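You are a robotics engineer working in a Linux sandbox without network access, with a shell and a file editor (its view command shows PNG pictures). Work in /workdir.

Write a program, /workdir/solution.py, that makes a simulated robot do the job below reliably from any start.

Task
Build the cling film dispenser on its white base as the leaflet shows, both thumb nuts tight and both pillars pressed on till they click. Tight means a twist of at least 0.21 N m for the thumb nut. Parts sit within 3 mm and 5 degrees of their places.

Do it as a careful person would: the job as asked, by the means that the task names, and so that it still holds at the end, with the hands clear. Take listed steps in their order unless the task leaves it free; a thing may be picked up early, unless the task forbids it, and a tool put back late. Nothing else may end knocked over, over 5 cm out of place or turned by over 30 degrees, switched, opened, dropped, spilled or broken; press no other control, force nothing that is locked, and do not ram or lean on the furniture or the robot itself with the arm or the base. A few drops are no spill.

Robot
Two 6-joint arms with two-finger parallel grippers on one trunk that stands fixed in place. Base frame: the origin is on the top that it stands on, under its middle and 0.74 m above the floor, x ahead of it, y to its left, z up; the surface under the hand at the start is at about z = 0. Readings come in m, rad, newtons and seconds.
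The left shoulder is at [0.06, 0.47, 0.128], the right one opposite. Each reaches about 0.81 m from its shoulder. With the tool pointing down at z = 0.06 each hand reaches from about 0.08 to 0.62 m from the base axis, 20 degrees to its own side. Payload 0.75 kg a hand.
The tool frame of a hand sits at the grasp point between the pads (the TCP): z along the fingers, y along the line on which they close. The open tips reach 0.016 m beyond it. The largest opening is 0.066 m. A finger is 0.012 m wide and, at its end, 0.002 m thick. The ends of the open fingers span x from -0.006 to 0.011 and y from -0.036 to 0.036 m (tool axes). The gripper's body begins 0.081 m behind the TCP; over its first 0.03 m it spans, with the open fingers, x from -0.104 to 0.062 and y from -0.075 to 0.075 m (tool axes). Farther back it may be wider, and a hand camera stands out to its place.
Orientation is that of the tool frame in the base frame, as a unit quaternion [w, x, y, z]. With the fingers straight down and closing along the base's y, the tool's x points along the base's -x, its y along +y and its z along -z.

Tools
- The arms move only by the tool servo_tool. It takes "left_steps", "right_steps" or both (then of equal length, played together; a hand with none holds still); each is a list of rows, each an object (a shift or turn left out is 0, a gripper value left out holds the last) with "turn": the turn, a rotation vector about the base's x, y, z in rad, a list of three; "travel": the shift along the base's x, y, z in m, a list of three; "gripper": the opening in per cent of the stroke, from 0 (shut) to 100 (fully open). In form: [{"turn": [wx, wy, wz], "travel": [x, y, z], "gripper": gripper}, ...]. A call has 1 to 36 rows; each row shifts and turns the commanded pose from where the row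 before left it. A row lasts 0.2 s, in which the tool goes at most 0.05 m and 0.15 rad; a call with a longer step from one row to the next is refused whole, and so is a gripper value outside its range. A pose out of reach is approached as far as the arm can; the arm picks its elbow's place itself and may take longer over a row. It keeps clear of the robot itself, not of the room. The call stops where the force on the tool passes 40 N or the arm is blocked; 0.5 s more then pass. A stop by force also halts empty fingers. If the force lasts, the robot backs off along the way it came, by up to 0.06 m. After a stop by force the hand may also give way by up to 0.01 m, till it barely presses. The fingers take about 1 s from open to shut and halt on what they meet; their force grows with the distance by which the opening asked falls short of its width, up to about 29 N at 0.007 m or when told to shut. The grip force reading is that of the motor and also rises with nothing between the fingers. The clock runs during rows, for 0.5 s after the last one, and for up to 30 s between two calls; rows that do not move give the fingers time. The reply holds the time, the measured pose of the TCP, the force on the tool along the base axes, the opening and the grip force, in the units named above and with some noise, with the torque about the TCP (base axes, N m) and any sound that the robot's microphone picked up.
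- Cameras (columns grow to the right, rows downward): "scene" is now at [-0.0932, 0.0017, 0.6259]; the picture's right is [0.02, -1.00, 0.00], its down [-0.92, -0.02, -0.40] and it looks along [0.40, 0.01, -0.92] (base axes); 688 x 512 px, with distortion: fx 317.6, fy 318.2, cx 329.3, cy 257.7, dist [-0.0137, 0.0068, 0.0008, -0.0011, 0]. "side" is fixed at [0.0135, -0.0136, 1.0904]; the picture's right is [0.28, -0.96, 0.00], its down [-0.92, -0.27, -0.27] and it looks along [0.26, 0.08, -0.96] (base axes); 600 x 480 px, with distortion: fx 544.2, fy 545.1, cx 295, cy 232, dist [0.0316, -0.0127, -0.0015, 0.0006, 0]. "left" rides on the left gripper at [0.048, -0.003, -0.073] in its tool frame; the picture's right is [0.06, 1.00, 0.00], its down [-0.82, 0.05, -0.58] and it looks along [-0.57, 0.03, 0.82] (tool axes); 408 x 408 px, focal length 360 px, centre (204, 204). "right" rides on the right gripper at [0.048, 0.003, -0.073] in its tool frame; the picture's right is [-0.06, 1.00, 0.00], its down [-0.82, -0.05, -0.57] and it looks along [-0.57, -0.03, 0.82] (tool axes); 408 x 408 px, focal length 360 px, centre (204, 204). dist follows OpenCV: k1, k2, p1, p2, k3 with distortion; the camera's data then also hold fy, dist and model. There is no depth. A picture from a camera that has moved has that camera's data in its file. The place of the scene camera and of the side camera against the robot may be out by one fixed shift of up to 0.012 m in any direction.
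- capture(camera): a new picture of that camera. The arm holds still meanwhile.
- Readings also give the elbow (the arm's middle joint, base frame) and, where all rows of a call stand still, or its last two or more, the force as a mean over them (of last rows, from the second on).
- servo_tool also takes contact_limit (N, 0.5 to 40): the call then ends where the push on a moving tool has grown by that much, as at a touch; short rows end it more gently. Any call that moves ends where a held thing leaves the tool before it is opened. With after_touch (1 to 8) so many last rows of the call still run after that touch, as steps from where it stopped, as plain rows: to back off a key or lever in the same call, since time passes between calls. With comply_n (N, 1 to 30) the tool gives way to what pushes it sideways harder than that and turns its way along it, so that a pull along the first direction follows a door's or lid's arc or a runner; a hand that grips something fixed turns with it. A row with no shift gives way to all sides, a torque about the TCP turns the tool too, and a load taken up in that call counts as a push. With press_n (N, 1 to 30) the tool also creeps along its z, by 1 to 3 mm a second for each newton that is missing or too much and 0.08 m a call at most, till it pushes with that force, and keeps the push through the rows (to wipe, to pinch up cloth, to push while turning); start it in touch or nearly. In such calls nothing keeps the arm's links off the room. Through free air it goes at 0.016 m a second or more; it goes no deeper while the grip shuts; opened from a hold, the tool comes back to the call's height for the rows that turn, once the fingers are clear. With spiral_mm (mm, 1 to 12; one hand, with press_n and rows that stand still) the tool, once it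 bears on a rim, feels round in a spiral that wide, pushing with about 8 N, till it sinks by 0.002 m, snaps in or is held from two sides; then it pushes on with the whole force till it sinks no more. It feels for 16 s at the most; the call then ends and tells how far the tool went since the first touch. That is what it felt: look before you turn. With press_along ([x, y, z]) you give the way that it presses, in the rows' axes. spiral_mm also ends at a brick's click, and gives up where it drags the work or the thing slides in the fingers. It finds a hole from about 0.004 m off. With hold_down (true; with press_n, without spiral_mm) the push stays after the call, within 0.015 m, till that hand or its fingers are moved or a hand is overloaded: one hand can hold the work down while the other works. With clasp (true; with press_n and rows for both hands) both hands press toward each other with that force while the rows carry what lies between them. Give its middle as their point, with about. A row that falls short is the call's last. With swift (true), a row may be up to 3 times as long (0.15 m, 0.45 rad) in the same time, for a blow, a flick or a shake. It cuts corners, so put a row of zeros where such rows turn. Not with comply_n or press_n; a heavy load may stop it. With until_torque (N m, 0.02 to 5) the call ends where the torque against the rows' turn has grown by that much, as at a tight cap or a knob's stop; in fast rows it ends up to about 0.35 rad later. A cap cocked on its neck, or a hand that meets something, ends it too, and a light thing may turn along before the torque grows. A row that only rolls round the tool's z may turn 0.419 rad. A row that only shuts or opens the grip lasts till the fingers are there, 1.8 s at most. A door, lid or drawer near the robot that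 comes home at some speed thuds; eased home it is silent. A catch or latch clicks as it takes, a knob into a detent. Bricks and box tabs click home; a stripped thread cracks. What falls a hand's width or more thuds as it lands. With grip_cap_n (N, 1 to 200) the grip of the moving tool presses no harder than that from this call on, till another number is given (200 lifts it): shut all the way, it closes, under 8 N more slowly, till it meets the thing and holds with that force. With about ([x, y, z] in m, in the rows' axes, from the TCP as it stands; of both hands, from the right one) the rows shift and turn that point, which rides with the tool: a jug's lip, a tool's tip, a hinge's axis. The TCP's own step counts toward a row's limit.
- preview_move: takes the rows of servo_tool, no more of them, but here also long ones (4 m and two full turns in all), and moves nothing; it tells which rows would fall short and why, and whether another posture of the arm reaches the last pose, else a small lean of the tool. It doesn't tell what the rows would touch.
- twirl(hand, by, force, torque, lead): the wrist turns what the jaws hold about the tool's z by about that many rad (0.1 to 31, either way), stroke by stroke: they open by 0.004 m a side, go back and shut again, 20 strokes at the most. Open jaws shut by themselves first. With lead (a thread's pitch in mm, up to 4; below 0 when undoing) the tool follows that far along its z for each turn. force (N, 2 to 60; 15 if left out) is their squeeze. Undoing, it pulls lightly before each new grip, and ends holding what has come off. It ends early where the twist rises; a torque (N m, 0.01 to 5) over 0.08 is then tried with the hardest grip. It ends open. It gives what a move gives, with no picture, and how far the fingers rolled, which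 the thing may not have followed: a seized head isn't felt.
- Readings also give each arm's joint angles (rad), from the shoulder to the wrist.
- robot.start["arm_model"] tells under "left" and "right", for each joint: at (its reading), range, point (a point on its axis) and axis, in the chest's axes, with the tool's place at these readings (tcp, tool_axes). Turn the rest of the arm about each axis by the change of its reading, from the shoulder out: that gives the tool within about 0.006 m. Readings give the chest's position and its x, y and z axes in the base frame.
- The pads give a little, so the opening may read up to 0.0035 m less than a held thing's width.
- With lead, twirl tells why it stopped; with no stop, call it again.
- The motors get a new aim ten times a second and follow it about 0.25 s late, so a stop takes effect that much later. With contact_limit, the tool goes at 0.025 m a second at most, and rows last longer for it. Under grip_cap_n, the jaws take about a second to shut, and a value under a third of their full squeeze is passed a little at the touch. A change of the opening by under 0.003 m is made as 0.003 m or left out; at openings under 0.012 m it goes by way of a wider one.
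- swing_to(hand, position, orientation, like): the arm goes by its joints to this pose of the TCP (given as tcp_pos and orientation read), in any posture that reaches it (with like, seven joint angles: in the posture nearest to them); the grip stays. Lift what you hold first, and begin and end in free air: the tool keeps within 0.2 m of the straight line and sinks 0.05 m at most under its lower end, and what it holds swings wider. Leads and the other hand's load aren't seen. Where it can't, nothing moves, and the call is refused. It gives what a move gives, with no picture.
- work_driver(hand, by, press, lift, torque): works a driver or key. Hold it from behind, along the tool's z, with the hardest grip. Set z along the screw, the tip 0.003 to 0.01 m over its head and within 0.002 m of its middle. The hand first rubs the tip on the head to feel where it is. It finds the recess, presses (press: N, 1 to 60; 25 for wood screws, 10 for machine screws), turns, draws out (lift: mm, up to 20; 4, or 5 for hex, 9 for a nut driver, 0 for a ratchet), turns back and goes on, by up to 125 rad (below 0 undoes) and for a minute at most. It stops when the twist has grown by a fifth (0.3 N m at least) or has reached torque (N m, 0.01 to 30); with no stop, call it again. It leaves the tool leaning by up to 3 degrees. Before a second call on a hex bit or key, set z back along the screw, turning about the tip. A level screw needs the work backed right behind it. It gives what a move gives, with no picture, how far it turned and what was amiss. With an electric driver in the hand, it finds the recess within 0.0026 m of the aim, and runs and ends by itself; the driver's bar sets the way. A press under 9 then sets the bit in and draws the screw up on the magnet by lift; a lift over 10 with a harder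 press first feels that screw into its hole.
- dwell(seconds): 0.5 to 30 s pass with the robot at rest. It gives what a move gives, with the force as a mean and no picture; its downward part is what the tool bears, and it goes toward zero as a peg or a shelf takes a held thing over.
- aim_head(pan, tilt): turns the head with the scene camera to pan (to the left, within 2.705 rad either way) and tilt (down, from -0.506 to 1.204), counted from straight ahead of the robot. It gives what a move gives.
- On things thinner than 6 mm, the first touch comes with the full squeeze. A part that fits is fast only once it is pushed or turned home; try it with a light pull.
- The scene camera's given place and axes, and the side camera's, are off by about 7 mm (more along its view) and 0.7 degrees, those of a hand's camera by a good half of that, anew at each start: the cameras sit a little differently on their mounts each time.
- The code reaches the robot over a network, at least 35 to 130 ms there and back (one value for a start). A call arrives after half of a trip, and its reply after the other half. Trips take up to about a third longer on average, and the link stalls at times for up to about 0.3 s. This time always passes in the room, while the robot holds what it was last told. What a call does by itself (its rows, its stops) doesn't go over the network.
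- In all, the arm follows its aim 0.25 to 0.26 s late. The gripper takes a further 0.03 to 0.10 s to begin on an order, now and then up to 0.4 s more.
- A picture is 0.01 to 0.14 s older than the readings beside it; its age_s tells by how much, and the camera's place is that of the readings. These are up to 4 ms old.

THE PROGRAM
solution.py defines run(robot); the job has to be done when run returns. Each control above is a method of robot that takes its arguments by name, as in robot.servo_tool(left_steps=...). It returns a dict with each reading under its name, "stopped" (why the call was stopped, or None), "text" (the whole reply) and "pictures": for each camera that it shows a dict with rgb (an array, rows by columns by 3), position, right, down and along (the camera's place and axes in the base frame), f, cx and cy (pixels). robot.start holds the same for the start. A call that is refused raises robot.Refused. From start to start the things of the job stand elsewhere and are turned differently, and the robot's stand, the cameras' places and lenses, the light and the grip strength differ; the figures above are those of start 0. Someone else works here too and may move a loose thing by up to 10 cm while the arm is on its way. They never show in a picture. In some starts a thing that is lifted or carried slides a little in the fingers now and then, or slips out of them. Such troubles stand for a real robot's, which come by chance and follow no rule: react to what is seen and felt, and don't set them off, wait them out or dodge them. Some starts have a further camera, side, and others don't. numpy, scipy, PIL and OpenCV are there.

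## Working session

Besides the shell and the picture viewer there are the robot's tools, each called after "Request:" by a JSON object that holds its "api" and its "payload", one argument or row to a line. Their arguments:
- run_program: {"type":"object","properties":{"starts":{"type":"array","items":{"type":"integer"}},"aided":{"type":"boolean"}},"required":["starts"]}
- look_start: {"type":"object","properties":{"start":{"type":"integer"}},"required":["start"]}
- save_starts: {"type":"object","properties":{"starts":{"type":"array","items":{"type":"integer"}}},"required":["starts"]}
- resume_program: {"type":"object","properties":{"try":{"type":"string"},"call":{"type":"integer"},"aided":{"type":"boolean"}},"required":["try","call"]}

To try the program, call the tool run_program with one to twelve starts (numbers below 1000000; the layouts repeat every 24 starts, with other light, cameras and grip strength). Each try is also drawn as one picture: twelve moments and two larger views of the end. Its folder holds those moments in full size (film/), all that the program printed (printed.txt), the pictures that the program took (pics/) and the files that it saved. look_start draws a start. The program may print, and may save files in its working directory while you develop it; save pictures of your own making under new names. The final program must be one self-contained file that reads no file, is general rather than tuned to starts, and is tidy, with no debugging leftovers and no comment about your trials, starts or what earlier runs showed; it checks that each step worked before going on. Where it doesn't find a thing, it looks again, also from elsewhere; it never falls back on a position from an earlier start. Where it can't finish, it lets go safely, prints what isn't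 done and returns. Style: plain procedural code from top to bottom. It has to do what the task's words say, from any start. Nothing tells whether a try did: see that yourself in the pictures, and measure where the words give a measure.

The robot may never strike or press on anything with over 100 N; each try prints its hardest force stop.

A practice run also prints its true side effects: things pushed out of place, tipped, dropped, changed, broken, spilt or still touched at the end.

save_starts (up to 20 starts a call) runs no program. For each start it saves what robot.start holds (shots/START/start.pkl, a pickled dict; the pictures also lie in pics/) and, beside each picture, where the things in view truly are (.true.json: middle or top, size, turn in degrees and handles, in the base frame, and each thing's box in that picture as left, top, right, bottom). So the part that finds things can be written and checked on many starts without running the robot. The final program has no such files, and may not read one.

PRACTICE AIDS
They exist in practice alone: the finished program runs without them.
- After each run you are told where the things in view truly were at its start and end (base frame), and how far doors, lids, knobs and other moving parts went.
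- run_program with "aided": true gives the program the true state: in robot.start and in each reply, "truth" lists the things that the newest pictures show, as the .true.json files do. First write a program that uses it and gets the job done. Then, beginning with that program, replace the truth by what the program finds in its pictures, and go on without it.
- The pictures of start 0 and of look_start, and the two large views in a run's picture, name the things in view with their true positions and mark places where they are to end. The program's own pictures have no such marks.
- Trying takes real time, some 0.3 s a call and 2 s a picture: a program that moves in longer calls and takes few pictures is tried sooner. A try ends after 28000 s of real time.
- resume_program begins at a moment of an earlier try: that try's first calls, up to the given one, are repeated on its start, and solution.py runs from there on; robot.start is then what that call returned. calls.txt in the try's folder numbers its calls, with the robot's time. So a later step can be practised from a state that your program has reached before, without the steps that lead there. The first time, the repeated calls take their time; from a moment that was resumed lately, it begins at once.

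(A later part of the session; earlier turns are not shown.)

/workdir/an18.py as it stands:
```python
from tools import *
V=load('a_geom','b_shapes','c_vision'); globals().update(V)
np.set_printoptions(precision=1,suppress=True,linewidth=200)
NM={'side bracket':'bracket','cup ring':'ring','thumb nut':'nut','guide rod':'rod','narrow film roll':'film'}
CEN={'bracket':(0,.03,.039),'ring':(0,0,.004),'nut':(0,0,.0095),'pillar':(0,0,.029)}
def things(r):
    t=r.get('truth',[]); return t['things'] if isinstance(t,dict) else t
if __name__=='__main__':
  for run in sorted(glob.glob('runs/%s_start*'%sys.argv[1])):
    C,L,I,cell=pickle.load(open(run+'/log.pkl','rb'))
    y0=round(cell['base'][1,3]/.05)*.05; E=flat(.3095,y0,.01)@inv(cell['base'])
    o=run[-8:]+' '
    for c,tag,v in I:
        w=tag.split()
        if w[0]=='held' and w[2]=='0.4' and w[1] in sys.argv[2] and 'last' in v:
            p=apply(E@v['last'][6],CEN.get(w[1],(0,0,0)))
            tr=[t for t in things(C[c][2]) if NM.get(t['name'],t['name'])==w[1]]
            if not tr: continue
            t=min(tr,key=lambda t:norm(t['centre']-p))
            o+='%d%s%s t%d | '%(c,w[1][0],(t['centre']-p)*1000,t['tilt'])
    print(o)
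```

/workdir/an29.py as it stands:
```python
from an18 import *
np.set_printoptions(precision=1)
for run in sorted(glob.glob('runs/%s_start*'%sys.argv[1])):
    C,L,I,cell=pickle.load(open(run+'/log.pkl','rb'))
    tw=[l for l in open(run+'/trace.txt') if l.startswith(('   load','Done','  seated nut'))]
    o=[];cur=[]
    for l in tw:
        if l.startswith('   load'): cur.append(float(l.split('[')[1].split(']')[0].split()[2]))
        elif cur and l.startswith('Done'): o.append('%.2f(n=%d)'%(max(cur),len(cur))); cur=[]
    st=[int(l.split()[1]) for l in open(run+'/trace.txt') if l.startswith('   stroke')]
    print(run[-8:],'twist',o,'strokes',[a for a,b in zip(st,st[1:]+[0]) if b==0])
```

```bash
cd /workdir && cat stats.sh; bash stats.sh 015 | cut -c1-220; bash stats.sh 014 | cut -c1-260;  bash stats.sh 013 | cut -c1-260
```

```text
for d in runs/$1_start*; do f=$d/trace.txt; echo "$(basename $d) fail=$(grep -c 'CARRY FAILED' $f) slid=$(grep -c SLID $f) notbuilt=$(grep 'NOT BUILT' $f | grep -vc relay) noplan=$(grep -c 'NO PLAN' $f) fallen=$(grep -c FALLEN $f) stop=$(grep STOPPED $f | grep -vc -i torque) bottoms=$(grep -c 'at bottom' $f) blind=$(grep -c 'at bottom False' $f) descents=$(awk '/^   lower/{if(!p)n++;p=1;next}{p=0}END{print n}' $f) carries=$(grep -c '^carry' $f) $(grep -h -B40 'CARRY FAILED' $f | awk '/^carry/{k=$3} /CARRY FAILED/{printf "[%s %s] ",k,$0}')"; done
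grep -h ">>" runs/$1_start*/trace.txt | sed 's/.*\[//' | sed 's/[0-9.]\+/N/g' | sort | uniq -c | sort -rn | cut -c1-200 | head -12
015_start1 fail=0 slid=0 notbuilt=0 noplan=0 fallen=0 stop=0 bottoms=13 blind=0 descents=13 carries=13 
015_start10 fail=0 slid=2 notbuilt=0 noplan=0 fallen=0 stop=0 bottoms=13 blind=0 descents=13 carries=13 
015_start17 fail=1 slid=2 notbuilt=1 noplan=0 fallen=0 stop=1 bottoms=13 blind=0 descents=14 carries=14 [roller CARRY FAILED   548] 
015_start18 fail=0 slid=0 notbuilt=0 noplan=0 fallen=0 stop=0 bottoms=12 blind=0 descents=12 carries=12 
015_start19 fail=1 slid=4 notbuilt=2 noplan=0 fallen=0 stop=1 bottoms=15 blind=0 descents=16 carries=16 [rod CARRY FAILED   656] 
015_start2 fail=0 slid=1 notbuilt=1 noplan=0 fallen=0 stop=0 bottoms=14 blind=0 descents=14 carries=14 
015_start20 fail=0 slid=0 notbuilt=0 noplan=0 fallen=0 stop=0 bottoms=13 blind=0 descents=14 carries=13 
015_start21 fail=0 slid=0 notbuilt=0 noplan=0 fallen=0 stop=0 bottoms=13 blind=0 descents=13 carries=13 
015_start22 fail=0 slid=3 notbuilt=0 noplan=0 fallen=0 stop=0 bottoms=13 blind=0 descents=16 carries=13 
015_start23 fail=2 slid=3 notbuilt=3 noplan=0 fallen=0 stop=2 bottoms=15 blind=0 descents=16 carries=17 [bracket CARRY FAILED   73] [roller CARRY FAILED   679] 
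015_start5 fail=0 slid=1 notbuilt=0 noplan=0 fallen=0 stop=0 bottoms=15 blind=0 descents=15 carries=14 
015_start9 fail=0 slid=3 notbuilt=0 noplan=0 fallen=0 stop=0 bottoms=13 blind=0 descents=20 carries=13 
     24 'heard: snap']
     13 'stopped in row N (left hand): the torque grew by the amount asked; the commanded pose is now the measured one']
     12 'stopped in row N (right hand): the torque grew by the amount asked; the commanded pose is now the measured one']
      4 'stopped in row N (left hand): the held thing left the tool; the commanded pose is now the measured one']
014_start10 fail=1 slid=8 notbuilt=2 noplan=0 fallen=0 stop=0 bottoms=4 blind=0 descents=10 carries=6 [nut CARRY FAILED   172] 
014_start11 fail=3 slid=3 notbuilt=4 noplan=0 fallen=0 stop=3 bottoms=14 blind=0 descents=14 carries=17 [rod CARRY FAILED   664] [rod CARRY FAILED   705] [rod CARRY FAILED   720] 
014_start12 fail=0 slid=0 notbuilt=0 noplan=0 fallen=0 stop=0 bottoms=14 blind=0 descents=14 carries=14 
014_start13 fail=1 slid=2 notbuilt=1 noplan=0 fallen=0 stop=1 bottoms=14 blind=0 descents=14 carries=15 [ring CARRY FAILED   540] 
014_start14 fail=1 slid=2 notbuilt=1 noplan=0 fallen=0 stop=0 bottoms=14 blind=0 descents=15 carries=15 [bracket CARRY FAILED   40] 
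014_start15 fail=0 slid=5 notbuilt=1 noplan=0 fallen=0 stop=0 bottoms=15 blind=0 descents=18 carries=15 
014_start16 fail=0 slid=2 notbuilt=0 noplan=0 fallen=0 stop=0 bottoms=13 blind=0 descents=16 carries=13 
014_start3 fail=1 slid=0 notbuilt=1 noplan=0 fallen=0 stop=1 bottoms=13 blind=0 descents=13 carries=14 [ring CARRY FAILED   557] 
014_start4 fail=0 slid=3 notbuilt=1 noplan=0 fallen=0 stop=0 bottoms=14 blind=0 descents=14 carries=14 
014_start7 fail=0 slid=5 notbuilt=0 noplan=0 fallen=0 stop=0 bottoms=16 blind=0 descents=16 carries=14 
014_start8 fail=1 slid=1 notbuilt=1 noplan=0 fallen=0 stop=0 bottoms=14 blind=0 descents=14 carries=14 [nut CARRY FAILED   296] 
014_start9 fail=1 slid=0 notbuilt=2 noplan=0 fallen=0 stop=0 bottoms=5 blind=0 descents=5 carries=6 [bracket CARRY FAILED   62] 
     20 'heard: snap']
     14 'stopped in row N (right hand): the torque grew by the amount asked; the commanded pose is now the measured one']
     13 'stopped in row N (left hand): the torque grew by the amount asked; the commanded pose is now the measured one']
      3 'stopped in row N (left hand): the held thing left the tool; the commanded pose is now the measured one']
      2 'stopped in row N (right hand): the held thing left the tool; the commanded pose is now the measured one']
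      2 "left hand out of reach, approached as far as the arm can: row N (row N: the arm would meet the robot's body; short by N m and N rad)"]
013_start1 fail= slid= notbuilt=0 noplan= fallen= stop=0 bottoms= blind= descents= carries= 
013_start2 fail= slid= notbuilt=0 noplan= fallen= stop=0 bottoms= blind= descents= carries= 
013_start3 fail= slid= notbuilt=0 noplan= fallen= stop=0 bottoms= blind= descents= carries= 
013_start4 fail= slid= notbuilt=0 noplan= fallen= stop=0 bottoms= blind= descents= carries= 
013_start5 fail= slid= notbuilt=0 noplan= fallen= stop=0 bottoms= blind= descents= carries= 
013_start6 fail= slid= notbuilt=0 noplan= fallen= stop=0 bottoms= blind= descents= carries= 
013_start7 fail= slid= notbuilt=0 noplan= fallen= stop=0 bottoms= blind= descents= carries= 
013_start8 fail= slid= notbuilt=0 noplan= fallen= stop=0 bottoms= blind= descents= carries= grep: runs/013_start1/trace.txt: No such file or directory
grep: runs/013_start1/trace.txt: No such file or directory
grep: runs/013_start1/trace.txt: No such file or directory
grep: runs/013_start1/trace.txt: No such file or directory
grep: runs/013_start1/trace.txt: No such file or directory
grep: runs/013_start1/trace.txt: No such file or directory
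grep: runs/013_start1/trace.txt: No such file or directory
grep: runs/013_start1/trace.txt: No such file or directory
awk: fatal: cannot open file `runs/013_start1/trace.txt' for reading: No such file or directory
grep: runs/013_start1/trace.txt: No such file or directory
grep: runs/013_start1/trace.txt: No such file or directory
grep: runs/013_start2/trace.txt: No such file or directory
grep: runs/013_start2/trace.txt: No such file or directory
grep: runs/013_start2/trace.txt: No such file or directory
grep: runs/013_start2/trace.txt: No such file or directory
grep: runs/013_start2/trace.txt: No such file or directory
grep: runs/013_start2/trace.txt: No such file or directory
grep: runs/013_start2/trace.txt: No such file or directory
grep: runs/013_start2/trace.txt: No such file or directory
awk: fatal: cannot open file `runs/013_start2/trace.txt' for reading: No such file or directory
grep: runs/013_start2/trace.txt: No such file or directory
grep: runs/013_start2/trace.txt: No such file or directory
grep: runs/013_start3/trace.txt: No such file or directory
grep: runs/013_start3/trace.txt: No such file or directory
grep: runs/013_start3/trace.txt: No such file or directory
grep: runs/013_start3/trace.txt: No such file or directory
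grep: runs/013_start3/trace.txt: No such file or directory
grep: runs/013_start3/trace.txt: No such file or directory
grep: runs/013_start3/trace.txt: No such file or directory
grep: runs/013_start3/trace.txt: No such file or directory
awk: fatal: cannot open file `runs/013_start3/trace.txt' for reading: No such file or directory
grep: runs/013_start3/trace.txt: No such file or directory
grep: runs/013_start3/trace.txt: No such file or directory
grep: runs/013_start4/trace.txt: No such file or directory
grep: runs/013_start4/trace.txt: No such file or directory
grep: runs/013_start4/trace.txt: No such file or directory
grep: runs/013_start4/trace.txt: No such file or directory
grep: runs/013_start4/trace.txt: No such file or directory
grep: runs/013_start4/trace.txt: No such file or directory
grep: runs/013_start4/trace.txt: No such file or directory
grep: runs/013_start4/trace.txt: No such file or directory
awk: fatal: cannot open file `runs/013_start4/trace.txt' for reading: No such file or directory
grep: runs/013_start4/trace.txt: No such file or directory
grep: runs/013_start4/trace.txt: No such file or directory
grep: runs/013_start5/trace.txt: No such file or directory
grep: runs/013_start5/trace.txt: No such file or directory
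grep: runs/013_start5/trace.txt: No such file or directory
grep: runs/013_start5/trace.txt: No such file or directory
grep: runs/013_start5/trace.txt: No such file or directory
grep: runs/013_start5/trace.txt: No such file or directory
grep: runs/013_start5/trace.txt: No such file or directory
grep: runs/013_start5/trace.txt: No such file or directory
awk: fatal: cannot open file `runs/013_start5/trace.txt' for reading: No such file or directory
grep: runs/013_start5/trace.txt: No such file or directory
grep: runs/013_start5/trace.txt: No such file or directory
grep: runs/013_start6/trace.txt: No such file or directory
grep: runs/013_start6/trace.txt: No such file or directory
grep: runs/013_start6/trace.txt: No such file or directory
grep: runs/013_start6/trace.txt: No such file or directory
grep: runs/013_start6/trace.txt: No such file or directory
grep: runs/013_start6/trace.txt: No such file or directory
grep: runs/013_start6/trace.txt: No such file or directory
grep: runs/013_start6/trace.txt: No such file or directory
awk: fatal: cannot open file `runs/013_start6/trace.txt' for reading: No such file or directory
grep: runs/013_start6/trace.txt: No such file or directory
grep: runs/013_start6/trace.txt: No such file or directory
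grep: runs/013_start7/trace.txt: No such file or directory
grep: runs/013_start7/trace.txt: No such file or directory
grep: runs/013_start7/trace.txt: No such file or directory
grep: runs/013_start7/trace.txt: No such file or directory
grep: runs/013_start7/trace.txt: No such file or directory
grep: runs/013_start7/trace.txt: No such file or directory
grep: runs/013_start7/trace.txt: No such file or directory
grep: runs/013_start7/trace.txt: No such file or directory
awk: fatal: cannot open file `runs/013_start7/trace.txt' for reading: No such file or directory
grep: runs/013_start7/trace.txt: No such file or directory
grep: runs/013_start7/trace.txt: No such file or directory
grep: runs/013_start8/trace.txt: No such file or directory
grep: runs/013_start8/trace.txt: No such file or directory
grep: runs/013_start8/trace.txt: No such file or directory
grep: runs/013_start8/trace.txt: No such file or directory
grep: runs/013_start8/trace.txt: No such file or directory
grep: runs/013_start8/trace.txt: No such file or directory
grep: runs/013_start8/trace.txt: No such file or directory
grep: runs/013_start8/trace.txt: No such file or directory
awk: fatal: cannot open file `runs/013_start8/trace.txt' for reading: No such file or directory
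grep: runs/013_start8/trace.txt: No such file or directory
grep: runs/013_start8/trace.txt: No such file or directory
grep: runs/013_start*/trace.txt: No such file or directory
```

```bash
cd /workdir && cat src/c_vision.py; cat mk.sh
```

```text
# ---------------------------------------------------------------- pictures

LIGHT, GRAZING = ('pale', 'white'), 0.12


def colour_score(rgb, colour):
    """How much a pixel looks like that colour; a rise of 1 is a clear contrast."""
    r, g, b = rgb[..., 0], rgb[..., 1], rgb[..., 2]
    total = r + g + b + 25
    if colour == 'green':
        return np.clip(((g - (r + b) / 2) / total - 0.01) / 0.11, 0, 1.1)
    if colour in ('orange', 'red'):
        return np.clip(((r - g) / total - 0.02) / 0.17, 0, 1.1 if colour == 'orange' else 2)
    if colour == 'pale':
        return (r - b) / total / 0.12 + np.log(total) / 1.5
    if colour == 'white':
        return np.log(np.minimum(r, b) + 10) / 0.35
    if colour == 'black':
        return -(rgb.max(-1) - rgb.min(-1)) / total / 0.1 - np.log(total) / 0.8
    if colour in ('bore', 'grey'):
        return -np.log(total) / 0.2 - 8 * colour_score(rgb, 'green')
    return -np.log(total) / 0.2


def colour_mask(rgb, colour):
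    """The pixels of that colour in a picture that is balanced on the base's white."""
    r, g, b = rgb[..., 0], rgb[..., 1], rgb[..., 2]
    total = r + g + b + 25
    if colour == 'green':
        return (g - (r + b) / 2) / total > 0.065
    if colour == 'orange':
        return ((r - g) / total > 0.115) & ((g - b) / total > 0.035)
    if colour == 'red':
        return ((r - g) / total > 0.11) & ((g - b) / total < 0.05)
    if colour == 'black':
        return (b < 125) & (np.abs(b - r) < 12 + 0.14 * b) & (np.abs(g - r) < 10 + 0.1 * b)
    return (np.minimum(r, b) > 115) & (np.abs(b - r) / total < 0.06)


def make_view(picture, T, balance=1.0):
    rgb = cv2.GaussianBlur(picture['rgb'].astype(np.float32), (0, 0), 0.7) * np.float32(balance)
    return {'rgb': rgb, 'T': T, 'focal': np.array([picture['f'], picture.get('fy', picture['f'])]),
            'centre': np.array([picture['cx'], picture['cy']]) - 0.5, 'dist': picture.get('dist'),
            'hidden': np.zeros(rgb.shape[:2], np.uint8)}


def stated_pose(picture):
    u, _, v = np.linalg.svd(np.array([picture['right'], picture['down'], picture['along']]).T)
    return pose(picture['position'], u @ v)


def project(view, points):
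    p = (points - view['T'][:3, 3]) @ view['T'][:3, :3]
    xy = p[..., :2] / np.maximum(p[..., 2:], 0.005)
    if view['dist'] is not None:
        k1, k2, p1, p2 = view['dist'][:4]
        x, y = xy[..., 0], xy[..., 1]
        r2 = np.minimum(x * x + y * y, 3.0)
        scale = 1 + k1 * r2 + k2 * r2 * r2
        xy = np.stack([x * scale + 2 * p1 * x * y + p2 * (r2 + 2 * x * x),
                       y * scale + p1 * (r2 + 2 * y * y) + 2 * p2 * x * y], -1)
    return xy * view['focal'] + view['centre']


def sample(image, pixels):
    pixels = pixels.astype(np.float32)
    return cv2.remap(image, pixels[..., 0], pixels[..., 1], cv2.INTER_LINEAR, borderMode=cv2.BORDER_REPLICATE)


def in_sight(view, pixels):
    height, width = view['hidden'].shape
    u, v = np.round(pixels[..., 0]).astype(int), np.round(pixels[..., 1]).astype(int)
    inside = (u >= 1) & (u < width - 1) & (v >= 1) & (v < height - 1)
    return inside & (view['hidden'][np.clip(v, 0, height - 1), np.clip(u, 0, width - 1)] == 0)


def silhouette(view, pieces, grow=0):
    image = np.zeros_like(view['hidden'])
    for piece in pieces:
        if piece['planes'] is not None:
            corners = np.clip(project(view, piece['points']), -4000, 4000)
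            cv2.fillConvexPoly(image, cv2.convexHull(np.round(corners * 8).astype(np.int32)), 1, shift=3)
    return cv2.dilate(image, np.ones((2 * grow + 1,) * 2, np.uint8))


def ray_entry(planes, eye, rays):
    """Where each ray enters a convex solid, in ray lengths (infinite if it misses), and how steeply."""
    slope = rays @ planes[:, :3].T
    reach = -(planes[:, :3] @ eye + planes[:, 3]) / np.where(slope == 0, 1e-12, slope)
    face = np.arange(len(rays)), np.where(slope < 0, reach, -np.inf).argmax(1)
    leave = np.where(slope >= 0, reach, np.inf).min(1)
    return np.where((reach[face] < leave) & (leave > 0), reach[face], np.inf), -slope[face] / np.linalg.norm(rays, axis=1)


def outline(view, shape, T, others=()):
    """Visible points on the shape's outline: place in the shape, outward normal in the picture, colour."""
    points, normals, colours = [], [], []
    eye, axes = view['T'][:3, 3], view['T'][:3, :3]
    for piece in shape:
        world = apply(T, piece['points'])
        depth = (world - eye) @ axes[:, 2]
        if depth.max() < 0.02:
            continue
        pixels = project(view, world)
        a = cv2.convexHull(pixels.astype(np.float32), returnPoints=False)[:, 0]
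        b = np.roll(a, -1)
        along = pixels[b] - pixels[a]
        length = np.linalg.norm(along, axis=1) * (np.minimum(depth[a], depth[b]) > 0.02) + 1e-9
        ends = np.cumsum(length)
        if ends[-1] < 6:
            continue
        spacing = 2.5 if piece['colour'] == 'bore' else 5
        at = np.linspace(0, ends[-1], int(np.clip(ends[-1] / spacing, 12, 500)), endpoint=False) + 0.2
        edge = np.searchsorted(ends, at)
        share = 1 - (ends[edge] - at) / length[edge]
        share = share * depth[a[edge]] / (share * depth[a[edge]] + (1 - share) * depth[b[edge]])
        points.append(piece['points'][a[edge]] * (1 - share[:, None]) + piece['points'][b[edge]] * share[:, None])
        normals.append(np.c_[along[edge, 1], -along[edge, 0]] / length[edge, None])
        colours += [piece['colour']] * len(edge)
    if not points:
        return np.zeros((0, 3)), np.zeros((0, 2)), np.array([], str)
    points, normals, colours = np.vstack(points), np.vstack(normals), np.array(colours)
    keep = in_sight(view, project(view, apply(T, points)))
    points, normals, colours = points[keep], normals[keep], colours[keep]
    rays = apply(T, points) - eye
    outward = normals @ axes[:, :2].T * (rays @ axes[:, 2:]) * 1.2 / view['focal'][0]
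    keep = np.ones(len(points), bool)
    for number, piece in enumerate(moved(shape, T) + list(others)):
        if piece['planes'] is not None:
            entry = ray_entry(piece['planes'], eye, rays + outward)[0]
            alike = np.isin(colours, LIGHT) if piece['colour'] in LIGHT else colours == piece['colour']
            keep &= (entry > (0.985 if number < len(shape) else 0.96)) & (~alike | np.isinf(entry))
            if number < len(shape) and piece['colour'] == 'green':
                # A glossy face that is seen edge-on mirrors the background, so its far edge can't be trusted.
                entry, steepness = ray_entry(piece['planes'], eye, rays - outward)
                keep &= np.isinf(entry) | (steepness > GRAZING)
    return points[keep], normals[keep], colours[keep]


def find_edges(view, pixels, normals, colours, span):
    """Along each normal, the offset of the best edge with the right colour inside, and how clear it is."""
    offsets = np.arange(-span - 2, span + 3, dtype=float)
    lines = pixels[:, None] + normals[:, None] * offsets[None, :, None]
    side = normals[:, None, ::-1] * (1, -1)
    rgb = sum(sample(view['rgb'], lines + k * side) for k in (-1, 0, 1)) / 3
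    strength = np.linalg.norm(rgb[:, 3:-1] - rgb[:, 1:-3], axis=2)
    contrast = np.zeros_like(strength)
    for colour in set(colours):
        rows = colours == colour
        score = colour_score(rgb[rows], colour)
        contrast[rows] = score[:, :-4] - score[:, 4:]
        if colour == 'line':
            contrast[rows] = score[:, 2:-2] - np.maximum(score[:, :-4], score[:, 4:])
            strength[rows] = 30 * np.maximum(score[:, 2:-2] - (score[:, :-4] + score[:, 4:]) / 2, 0)
    free = in_sight(view, lines)
    contrast = np.clip(contrast, 0, 1) * (free[:, :-4] & free[:, 4:])
    left, middle, right = strength[:, :-2], strength[:, 1:-1], strength[:, 2:]
    clear = np.minimum(middle / 14, 1) * contrast[:, 1:-1] * ((middle >= left) & (middle > right))
    best = np.argmax(clear * middle ** 0.3 / (1 + (offsets[3:-3] / span) ** 2), axis=1)
    pick = np.arange(len(best)), best
    bend = np.minimum(left[pick] - 2 * middle[pick] + right[pick], -1e-6)
    return offsets[3:-3][best] + np.clip(0.5 * (left[pick] - right[pick]) / bend, -0.5, 0.5), clear[pick]


def fit(view, shape, guess, sigma, others=(), span=12, start=None):
    """The pose near the guess at which the shape's outline lies on the picture's edges.

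    Gives the pose, the share of the outline that was found, and the information matrix of the edges."""
    T = guess if start is None else start
    prior = np.diag(1 / np.square(sigma)) if np.ndim(sigma) == 1 else np.linalg.inv(sigma)
    spans = [max(3, int(round(span * 0.7 ** k))) for k in range(12) if span * 0.7 ** k > 1.4]
    for width in spans:
        points, normals, colours = outline(view, shape, T, others)
        if len(points) < 10:
            return guess, 0.0, np.zeros((6, 6))
        pixels = project(view, apply(T, points))
        offset, clear = find_edges(view, pixels, normals, colours, width)
        edges = pixels + normals * offset[:, None]
        slopes = np.stack([np.sum((project(view, apply(nudged(T, 1e-5 * e), points)) - pixels) * normals, 1)
                           for e in np.eye(6)], 1) / 1e-5
        for scale in (0.7, 0.4, 0.25, 0.25):
            miss = np.sum((edges - project(view, apply(T, points))) * normals, 1)
            weight = clear ** 2 / (1 + (miss / (scale * width)) ** 2) ** 2 / max(1.0, width / 4) ** 2
            information = slopes.T @ (slopes * weight[:, None])
            T = nudged(T, np.linalg.solve(information + prior, slopes.T @ (weight * miss) + prior @ gap(guess, T)))
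    view['last'] = (points, normals, colours, edges, clear, miss, T)  # DEV
    return T, float(np.mean((clear > 0.3) & (np.abs(miss) < 1.3))), information


def search(view, shape, rests, inside, around, spots):
    """Slides the shape's silhouette over a colour map near each spot, in each pose it can rest in.

    Gives the best pose and its score: the share filled, less a part of what spills over the outline."""
    def slide(T, reach):
        pixels = project(view, apply(T, corners))
        x, y = np.clip(pixels.min(0) - 4, 0, 2000).astype(int)
        right, bottom = np.minimum(pixels.max(0) + 6, inside.shape[::-1]).astype(int)
        if min(right - x, bottom - y) < 12:
            return -1.0, T
        patch = dict(view, centre=view['centre'] - (x, y), hidden=view['hidden'][y:bottom, x:right])
        body = silhouette(patch, moved(shape, T))
        border = cv2.dilate(body, np.ones((7, 7), np.uint8)) - cv2.dilate(body, np.ones((3, 3), np.uint8))
        window = np.s_[y:bottom + 2 * reach, x:right + 2 * reach]
        filled, spilt = [cv2.matchTemplate(image[window], np.float32(stamp / (stamp.sum() + 1)), cv2.TM_CCORR)
                         for image, stamp in zip(padded[reach], (body, border))]
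        score = filled - 0.6 * spilt
        _, best, _, at = cv2.minMaxLoc(score)
        here = project(view, T[:3, 3])
        slopes = (project(view, T[:3, 3] + MM * np.eye(3)[:2]) - here).T / MM
        return best, nudged(T, np.r_[np.linalg.solve(slopes, np.subtract(at, reach)), np.zeros(4)])

    corners = np.vstack([piece['points'] for piece in shape])
    padded = {reach: [np.pad(np.float32(image), reach) for image in (inside, around)] for reach in (6, 32)}
    tries = []
    for spot in spots:
        u, v = np.round(project(view, np.r_[spot, rests[0][2, 3]])).astype(int)
        if u > -20 and v > -20 and (around[max(v - 32, 0):v + 32, max(u - 32, 0):u + 32] > 0).sum() > 25:
            tries += [slide(pose((*spot, 0)) @ rest, 32) for rest in rests]
    tries.sort(key=lambda entry: -entry[0])
    tries = [entry for entry in tries if min(norm(entry[1][:2, 3] - spot) for spot in spots) < 0.06]
    return max([slide(slide(T, 6)[1], 6) for _, T in tries[:8]], key=lambda entry: entry[0], default=(0.0, rests[0]))
cd /workdir; cat src/a_geom.py src/devlog.py src/b_shapes.py src/c_vision.py src/d_arm.py src/e_scene.py src/f_hand.py src/g_plan.py src/h_work.py src/${1:-i_main}.py > solution.py; python -m py_compile solution.py
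```

Request:
{"api": "run_program", "payload": {
  "starts": [4,28,23,25,40,31],
  "aided": true
}}

```text
start 4: the program ran to its end; ended at 1562 s after 742 calls; force stops 0; side effects: none; picture: runs/017_start4/film.png
truly, at the start (base frame, m): side bracket middle [0.364, -0.228, 0.039], turned 96.0 degrees; side bracket middle [0.462, -0.338, 0.039], turned -107.0 degrees; cup ring middle [0.303, -0.388, 0.018], turned -88.0 degrees; roller middle [0.252, 0.415, 0.026], turned -105.0 degrees; guide rod middle [0.198, 0.429, 0.026], turned -105.0 degrees; roller middle [0.311, 0.399, 0.026], turned -105.0 degrees; guide rod middle [0.365, 0.385, 0.026], turned -105.0 degrees; narrow film roll middle [0.435, 0.367, 0.037], turned -105.0 degrees; thumb nut middle [0.093, -0.066, 0.01], turned -120.0 degrees; pillar middle [0.295, -0.15, 0.029], turned -75.0 degrees; thumb nut middle [0.092, -0.206, 0.01], turned -111.0 degrees; pillar middle [0.243, -0.218, 0.029], turned -87.0 degrees; leaflet middle [0.574, 0.006, 0.133], turned -88.0 degrees; roller rack middle [0.322, 0.396, 0.016], turned -105.0 degrees; ring stand middle [0.303, -0.388, 0.007], turned -88.0 degrees
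truly, at the end (base frame, m): side bracket middle [0.367, 0.173, 0.049], turned 91.0 degrees; side bracket middle [0.365, -0.073, 0.049], turned -90.0 degrees; cup ring middle [0.242, 0.049, 0.059], turned -90.0 degrees; roller middle [0.388, 0.051, 0.077], turned -91.0 degrees; guide rod middle [0.314, 0.051, 0.077], turned -90.0 degrees; roller middle [0.345, 0.05, 0.077], turned -90.0 degrees; guide rod middle [0.419, 0.051, 0.077], turned -90.0 degrees; narrow film roll middle [0.366, 0.049, 0.113], turned -91.0 degrees; thumb nut middle [0.366, 0.188, 0.026], turned -60.0 degrees; pillar middle [0.242, -0.018, 0.039], turned -60.0 degrees; thumb nut middle [0.366, -0.088, 0.026], turned -132.0 degrees; pillar middle [0.242, 0.118, 0.039], turned -68.0 degrees; ring stand middle [0.303, -0.388, 0.007], turned -88.0 degrees; roller rack middle [0.325, 0.396, 0.016], turned -105.0 degrees
The dispenser is built.

start 28: the program ran to its end; ended at 1599 s after 758 calls; force stops 0; side effects: none; picture: runs/017_start28/film.png
truly, at the start (base frame, m): side bracket middle [0.364, -0.228, 0.039], turned 96.0 degrees; side bracket middle [0.462, -0.338, 0.039], turned -107.0 degrees; cup ring middle [0.303, -0.388, 0.018], turned -88.0 degrees; roller middle [0.252, 0.415, 0.026], turned -105.0 degrees; guide rod middle [0.198, 0.429, 0.026], turned -105.0 degrees; roller middle [0.311, 0.399, 0.026], turned -105.0 degrees; guide rod middle [0.365, 0.385, 0.026], turned -105.0 degrees; narrow film roll middle [0.435, 0.367, 0.037], turned -105.0 degrees; thumb nut middle [0.093, -0.066, 0.01], turned -120.0 degrees; pillar middle [0.295, -0.15, 0.029], turned -75.0 degrees; thumb nut middle [0.092, -0.206, 0.01], turned -111.0 degrees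; pillar middle [0.243, -0.218, 0.029], turned -87.0 degrees; roller rack middle [0.322, 0.396, 0.016], turned -105.0 degrees; leaflet middle [0.574, 0.006, 0.133], turned -88.0 degrees; ring stand middle [0.303, -0.388, 0.007], turned -88.0 degrees
truly, at the end (base frame, m): side bracket middle [0.366, 0.173, 0.049], turned 90.0 degrees; side bracket middle [0.366, -0.073, 0.049], turned -90.0 degrees; cup ring middle [0.243, 0.049, 0.059], turned -90.0 degrees; roller middle [0.388, 0.051, 0.077], turned -90.0 degrees; guide rod middle [0.313, 0.052, 0.077], turned -90.0 degrees; roller middle [0.344, 0.051, 0.077], turned -90.0 degrees; guide rod middle [0.42, 0.05, 0.077], turned -90.0 degrees; narrow film roll middle [0.366, 0.051, 0.113], turned -90.0 degrees; thumb nut middle [0.366, 0.188, 0.026], turned -61.0 degrees; pillar middle [0.242, -0.018, 0.039], turned -59.0 degrees; thumb nut middle [0.366, -0.088, 0.026], turned -154.0 degrees; pillar middle [0.242, 0.118, 0.039], turned -71.0 degrees; ring stand middle [0.303, -0.388, 0.007], turned -88.0 degrees; roller rack middle [0.322, 0.396, 0.016], turned -105.0 degrees
The dispenser is built.

start 23: the program ran to its end; ended at 1593 s after 756 calls; force stops 0; side effects: none; picture: runs/017_start23/film.png
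truly, at the start (base frame, m): side bracket middle [0.367, -0.234, 0.039], turned 91.0 degrees; side bracket middle [0.46, -0.336, 0.039], turned -88.0 degrees; cup ring middle [0.245, -0.405, 0.018], turned -110.0 degrees; roller middle [0.283, 0.399, 0.026], turned -104.0 degrees; guide rod middle [0.23, 0.412, 0.026], turned -104.0 degrees; roller middle [0.343, 0.384, 0.026], turned -104.0 degrees; guide rod middle [0.397, 0.371, 0.026], turned -104.0 degrees; narrow film roll middle [0.467, 0.353, 0.037], turned -104.0 degrees; thumb nut middle [0.165, -0.176, 0.01], turned -110.0 degrees; pillar middle [0.245, -0.182, 0.029], turned -70.0 degrees; thumb nut middle [0.261, -0.275, 0.01], turned -113.0 degrees; pillar middle [0.294, -0.16, 0.029], turned -57.0 degrees; leaflet middle [0.573, -0.029, 0.133], turned -89.0 degrees; roller rack middle [0.354, 0.381, 0.016], turned -104.0 degrees; ring stand middle [0.245, -0.405, 0.007], turned -110.0 degrees
truly, at the end (base frame, m): side bracket middle [0.366, 0.173, 0.049], turned 90.0 degrees; side bracket middle [0.366, -0.073, 0.049], turned -90.0 degrees; cup ring middle [0.243, 0.051, 0.059], turned 90.0 degrees; roller middle [0.344, 0.049, 0.077], turned -90.0 degrees; guide rod middle [0.313, 0.05, 0.077], turned -90.0 degrees; roller middle [0.387, 0.049, 0.077], turned -90.0 degrees; guide rod middle [0.419, 0.05, 0.077], turned -90.0 degrees; narrow film roll middle [0.366, 0.05, 0.113], turned -90.0 degrees; thumb nut middle [0.366, 0.188, 0.026], turned -115.0 degrees; pillar middle [0.242, 0.118, 0.039], turned -52.0 degrees; thumb nut middle [0.366, -0.088, 0.026], turned -93.0 degrees; pillar middle [0.242, -0.018, 0.039], turned -44.0 degrees; ring stand middle [0.245, -0.405, 0.007], turned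 -110.0 degrees; roller rack middle [0.355, 0.381, 0.016], turned -104.0 degrees
The dispenser is built.

start 25: the program ran to its end; ended at 1701 s after 815 calls; force stops 0; side effects: none; picture: runs/017_start25/film.png
truly, at the start (base frame, m): side bracket middle [0.361, -0.277, 0.039], turned 85.0 degrees; side bracket middle [0.419, -0.382, 0.039], turned -95.0 degrees; cup ring middle [0.241, -0.492, 0.018], turned -113.0 degrees; roller middle [0.154, 0.248, 0.026], turned -87.0 degrees; guide rod middle [0.099, 0.245, 0.026], turned -87.0 degrees; roller middle [0.215, 0.252, 0.026], turned -87.0 degrees; guide rod middle [0.27, 0.255, 0.026], turned -87.0 degrees; narrow film roll middle [0.343, 0.259, 0.037], turned -87.0 degrees; thumb nut middle [0.194, -0.267, 0.01], turned -99.0 degrees; pillar middle [0.244, -0.28, 0.029], turned -93.0 degrees; thumb nut middle [0.127, -0.287, 0.01], turned -88.0 degrees; pillar middle [0.245, -0.363, 0.029], turned -83.0 degrees; leaflet middle [0.573, -0.075, 0.133], turned -86.0 degrees; roller rack middle [0.226, 0.252, 0.016], turned -87.0 degrees; ring stand middle [0.241, -0.492, 0.007], turned -113.0 degrees
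truly, at the end (base frame, m): side bracket middle [0.366, 0.073, 0.049], turned 90.0 degrees; side bracket middle [0.366, -0.173, 0.049], turned -90.0 degrees; cup ring middle [0.242, -0.049, 0.059], turned 90.0 degrees; roller middle [0.387, -0.05, 0.077], turned -90.0 degrees; guide rod middle [0.313, -0.051, 0.077], turned -90.0 degrees; roller middle [0.344, -0.051, 0.077], turned -90.0 degrees; guide rod middle [0.418, -0.051, 0.077], turned -90.0 degrees; narrow film roll middle [0.366, -0.049, 0.113], turned -90.0 degrees; thumb nut middle [0.366, -0.188, 0.026], turned -95.0 degrees; pillar middle [0.242, -0.118, 0.039], turned -79.0 degrees; thumb nut middle [0.366, 0.088, 0.026], turned -93.0 degrees; pillar middle [0.242, 0.018, 0.039], turned -49.0 degrees; ring stand middle [0.241, -0.492, 0.007], turned -113.0 degrees; roller rack middle [0.225, 0.253, 0.016], turned -87.0 degrees
The dispenser is built.

start 40: the program ran to its end; ended at 1677 s after 800 calls; force stops 0; side effects: none; picture: runs/017_start40/film.png
truly, at the start (base frame, m): side bracket middle [0.378, -0.329, 0.039], turned 70.0 degrees; side bracket middle [0.411, -0.479, 0.039], turned -80.0 degrees; cup ring middle [0.25, -0.507, 0.018], turned -104.0 degrees; roller middle [0.214, 0.266, 0.026], turned -75.0 degrees; guide rod middle [0.161, 0.251, 0.026], turned -75.0 degrees; roller middle [0.273, 0.282, 0.026], turned -75.0 degrees; guide rod middle [0.326, 0.297, 0.026], turned -75.0 degrees; narrow film roll middle [0.396, 0.316, 0.037], turned -75.0 degrees; thumb nut middle [0.082, -0.178, 0.01], turned -88.0 degrees; pillar middle [0.252, -0.271, 0.029], turned -85.0 degrees; thumb nut middle [0.089, -0.285, 0.01], turned -58.0 degrees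; pillar middle [0.135, -0.308, 0.029], turned -91.0 degrees; roller rack middle [0.284, 0.285, 0.016], turned -75.0 degrees; leaflet middle [0.574, -0.12, 0.133], turned -88.0 degrees; ring stand middle [0.25, -0.507, 0.007], turned -104.0 degrees
truly, at the end (base frame, m): side bracket middle [0.367, 0.073, 0.049], turned 90.0 degrees; side bracket middle [0.365, -0.173, 0.049], turned -89.0 degrees; cup ring middle [0.242, -0.049, 0.059], turned -90.0 degrees; roller middle [0.387, -0.051, 0.077], turned -90.0 degrees; guide rod middle [0.418, -0.049, 0.077], turned -91.0 degrees; roller middle [0.344, -0.051, 0.077], turned -91.0 degrees; guide rod middle [0.313, -0.051, 0.077], turned -90.0 degrees; narrow film roll middle [0.366, -0.05, 0.113], turned -91.0 degrees; thumb nut middle [0.366, 0.088, 0.026], turned 172.0 degrees; pillar middle [0.242, -0.118, 0.039], turned -69.0 degrees; thumb nut middle [0.366, -0.188, 0.026], turned -165.0 degrees; pillar middle [0.242, 0.018, 0.039], turned -71.0 degrees; ring stand middle [0.25, -0.507, 0.007], turned -104.0 degrees; roller rack middle [0.285, 0.285, 0.016], turned -75.0 degrees
The dispenser is built.

start 31: the program ran to its end; ended at 1533 s after 718 calls; force stops 0; side effects: none; picture: runs/017_start31/film.png
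truly, at the start (base frame, m): side bracket middle [0.358, -0.218, 0.039], turned 93.0 degrees; side bracket middle [0.374, -0.347, 0.039], turned -109.0 degrees; cup ring middle [0.092, -0.23, 0.018], turned -83.0 degrees; roller middle [0.309, 0.436, 0.026], turned -121.0 degrees; guide rod middle [0.262, 0.464, 0.026], turned -121.0 degrees; roller middle [0.362, 0.404, 0.026], turned -121.0 degrees; guide rod middle [0.409, 0.375, 0.026], turned -121.0 degrees; narrow film roll middle [0.471, 0.338, 0.037], turned -121.0 degrees; thumb nut middle [0.237, -0.155, 0.01], turned -91.0 degrees; pillar middle [0.151, -0.105, 0.029], turned -90.0 degrees; thumb nut middle [0.217, -0.216, 0.01], turned -94.0 degrees; pillar middle [0.301, -0.147, 0.029], turned -107.0 degrees; leaflet middle [0.558, -0.029, 0.133], turned -90.0 degrees; ring stand middle [0.092, -0.23, 0.007], turned -83.0 degrees; roller rack middle [0.371, 0.398, 0.016], turned -121.0 degrees
truly, at the end (base frame, m): side bracket middle [0.366, 0.173, 0.049], turned 90.0 degrees; side bracket middle [0.366, -0.073, 0.049], turned -90.0 degrees; cup ring middle [0.242, 0.051, 0.059], turned -90.0 degrees; roller middle [0.387, 0.049, 0.077], turned 90.0 degrees; guide rod middle [0.313, 0.05, 0.077], turned 90.0 degrees; roller middle [0.345, 0.051, 0.077], turned 90.0 degrees; guide rod middle [0.419, 0.049, 0.077], turned 90.0 degrees; narrow film roll middle [0.366, 0.048, 0.113], turned 90.0 degrees; thumb nut middle [0.366, 0.188, 0.026], turned -116.0 degrees; pillar middle [0.242, 0.118, 0.039], turned -76.0 degrees; thumb nut middle [0.366, -0.088, 0.026], turned -96.0 degrees; pillar middle [0.242, -0.018, 0.039], turned -93.0 degrees; roller rack middle [0.373, 0.397, 0.016], turned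 -121.0 degrees; ring stand middle [0.092, -0.23, 0.007], turned -83.0 degrees
The dispenser is built.
```

```bash
cd /workdir; bash stats.sh 017 | cut -c1-220; python an29.py 017 | cut -c1-200; grep -h "at bottom\|seated" runs/017_start*/trace.txt | grep "film\|bottom" | head -0; grep -h -A45 "^carry left film" runs/017_start31/trace.txt | cut -c1-150
```

```text
017_start23 fail=1 slid=2 notbuilt=0 noplan=0 fallen=0 stop=0 bottoms=14 blind=0 descents=14 carries=15 [bracket CARRY FAILED   40] 
017_start25 fail=0 slid=3 notbuilt=1 noplan=0 fallen=0 stop=0 bottoms=18 blind=0 descents=18 carries=14 
017_start28 fail=1 slid=0 notbuilt=1 noplan=0 fallen=0 stop=0 bottoms=15 blind=0 descents=15 carries=14 [bracket CARRY FAILED   63] 
017_start31 fail=0 slid=1 notbuilt=0 noplan=0 fallen=0 stop=0 bottoms=13 blind=0 descents=14 carries=13 
017_start4 fail=0 slid=0 notbuilt=0 noplan=0 fallen=0 stop=0 bottoms=14 blind=0 descents=15 carries=13 
017_start40 fail=1 slid=1 notbuilt=1 noplan=0 fallen=0 stop=1 bottoms=15 blind=0 descents=17 carries=14 [rod CARRY FAILED   736] 
     12 'heard: snap']
      7 'stopped in row N (right hand): the torque grew by the amount asked; the commanded pose is now the measured one']
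      6 'stopped in row N (left hand): the torque grew by the amount asked; the commanded pose is now the measured one']
      1 'stopped in row N (left hand): the held thing left the tool; the commanded pose is now the measured one']
_start23 twist ['0.43(n=4)', '0.48(n=4)'] strokes [34, 34]
_start25 twist ['0.42(n=18)', '0.44(n=4)'] strokes [34, 35]
_start28 twist ['0.43(n=10)', '0.40(n=33)'] strokes [34, 36]
_start31 twist ['0.44(n=11)', '0.44(n=4)'] strokes [34, 34]
7_start4 twist ['0.41(n=12)', '0.43(n=7)'] strokes [34, 34]
_start40 twist ['0.49(n=5)', '0.46(n=3)'] strokes [35, 34]
carry left film cost 0.8  lean 0.0 q [0.29 0.38 1.68 0.04 1.06 1.32] [ 0.93  0.59  1.06  0.03  1.48 -0.63] 689
  locate film 1.00 [-2.18 -3.28 -0.18] [-0.1   0.09  0.02] sd [0.14 0.2  0.27]
  locate film 1.00 [-0.16 -0.62 -0.71] [-0.07  0.02 -0.08] sd [0.16 0.26 0.13]
  gripped film w 59.6 [ 0.02 -0.4   0.06] [-0.31 -0.16  0.1 ]
   fit_held film 0.7 0.98 [0.14 0.07 0.42] [ 0.04 -0.22  0.02] w 59.6
   fit_held film 0.4 0.17 [-0.06 -0.01 -0.64] [ 0.   -0.81 -0.01] w 58.1
   fit_held film 4.0 0.89 [ 0.25 -0.01 -5.76] [-0.    2.82 -0.12] w 58.1
SLID 704
  base left 0.89 [-0.45 -0.15 -0.99] [ 0.16 -0.    0.05]
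   fit_held film 0.4 0.97 [-0.   -0.07 -0.15] [-0.01  0.04 -0.05] w 58.1
   fit_held film 4.0 1.00 [-0.47  0.01 -0.61] [-0.    0.5   0.02] w 58.1
  base left 0.93 [ 0.15  0.16 -0.06] [-0. -0. -0.]
   lower 8.3 [ 1.16 -0.12  6.85] [0.03 0.07 0.13]
   lower 2.7 [ 0.1  -0.35  4.15] [ 0.13 -0.02 -0.25]
   lower -3.0 [ 0.85 -0.59 -0.78] [-0.16 -0.23 -0.17]
   fit_held film 0.4 0.96 [-0.03  0.08 -0.55] [ 0.02 -0.1   0.07] w 58.1
   fit_held film 4.0 0.98 [-0.6   0.02 -0.65] [0.01 0.02 0.01] w 58.1
  at bottom True [ 0.93 -0.58 -0.23] [-0.25 -0.22 -0.25]
  level 1.00 loose 1.00 [ 0.5  -1.31  0.7 ]
  seated film 1.00 [ 0.57 -1.85  0.08] [-0.08  0.    0.02] sd [ 1.02  0.9   1.64 21.21 31.99 15.11]
Done: film roll
The dispenser is built.
```

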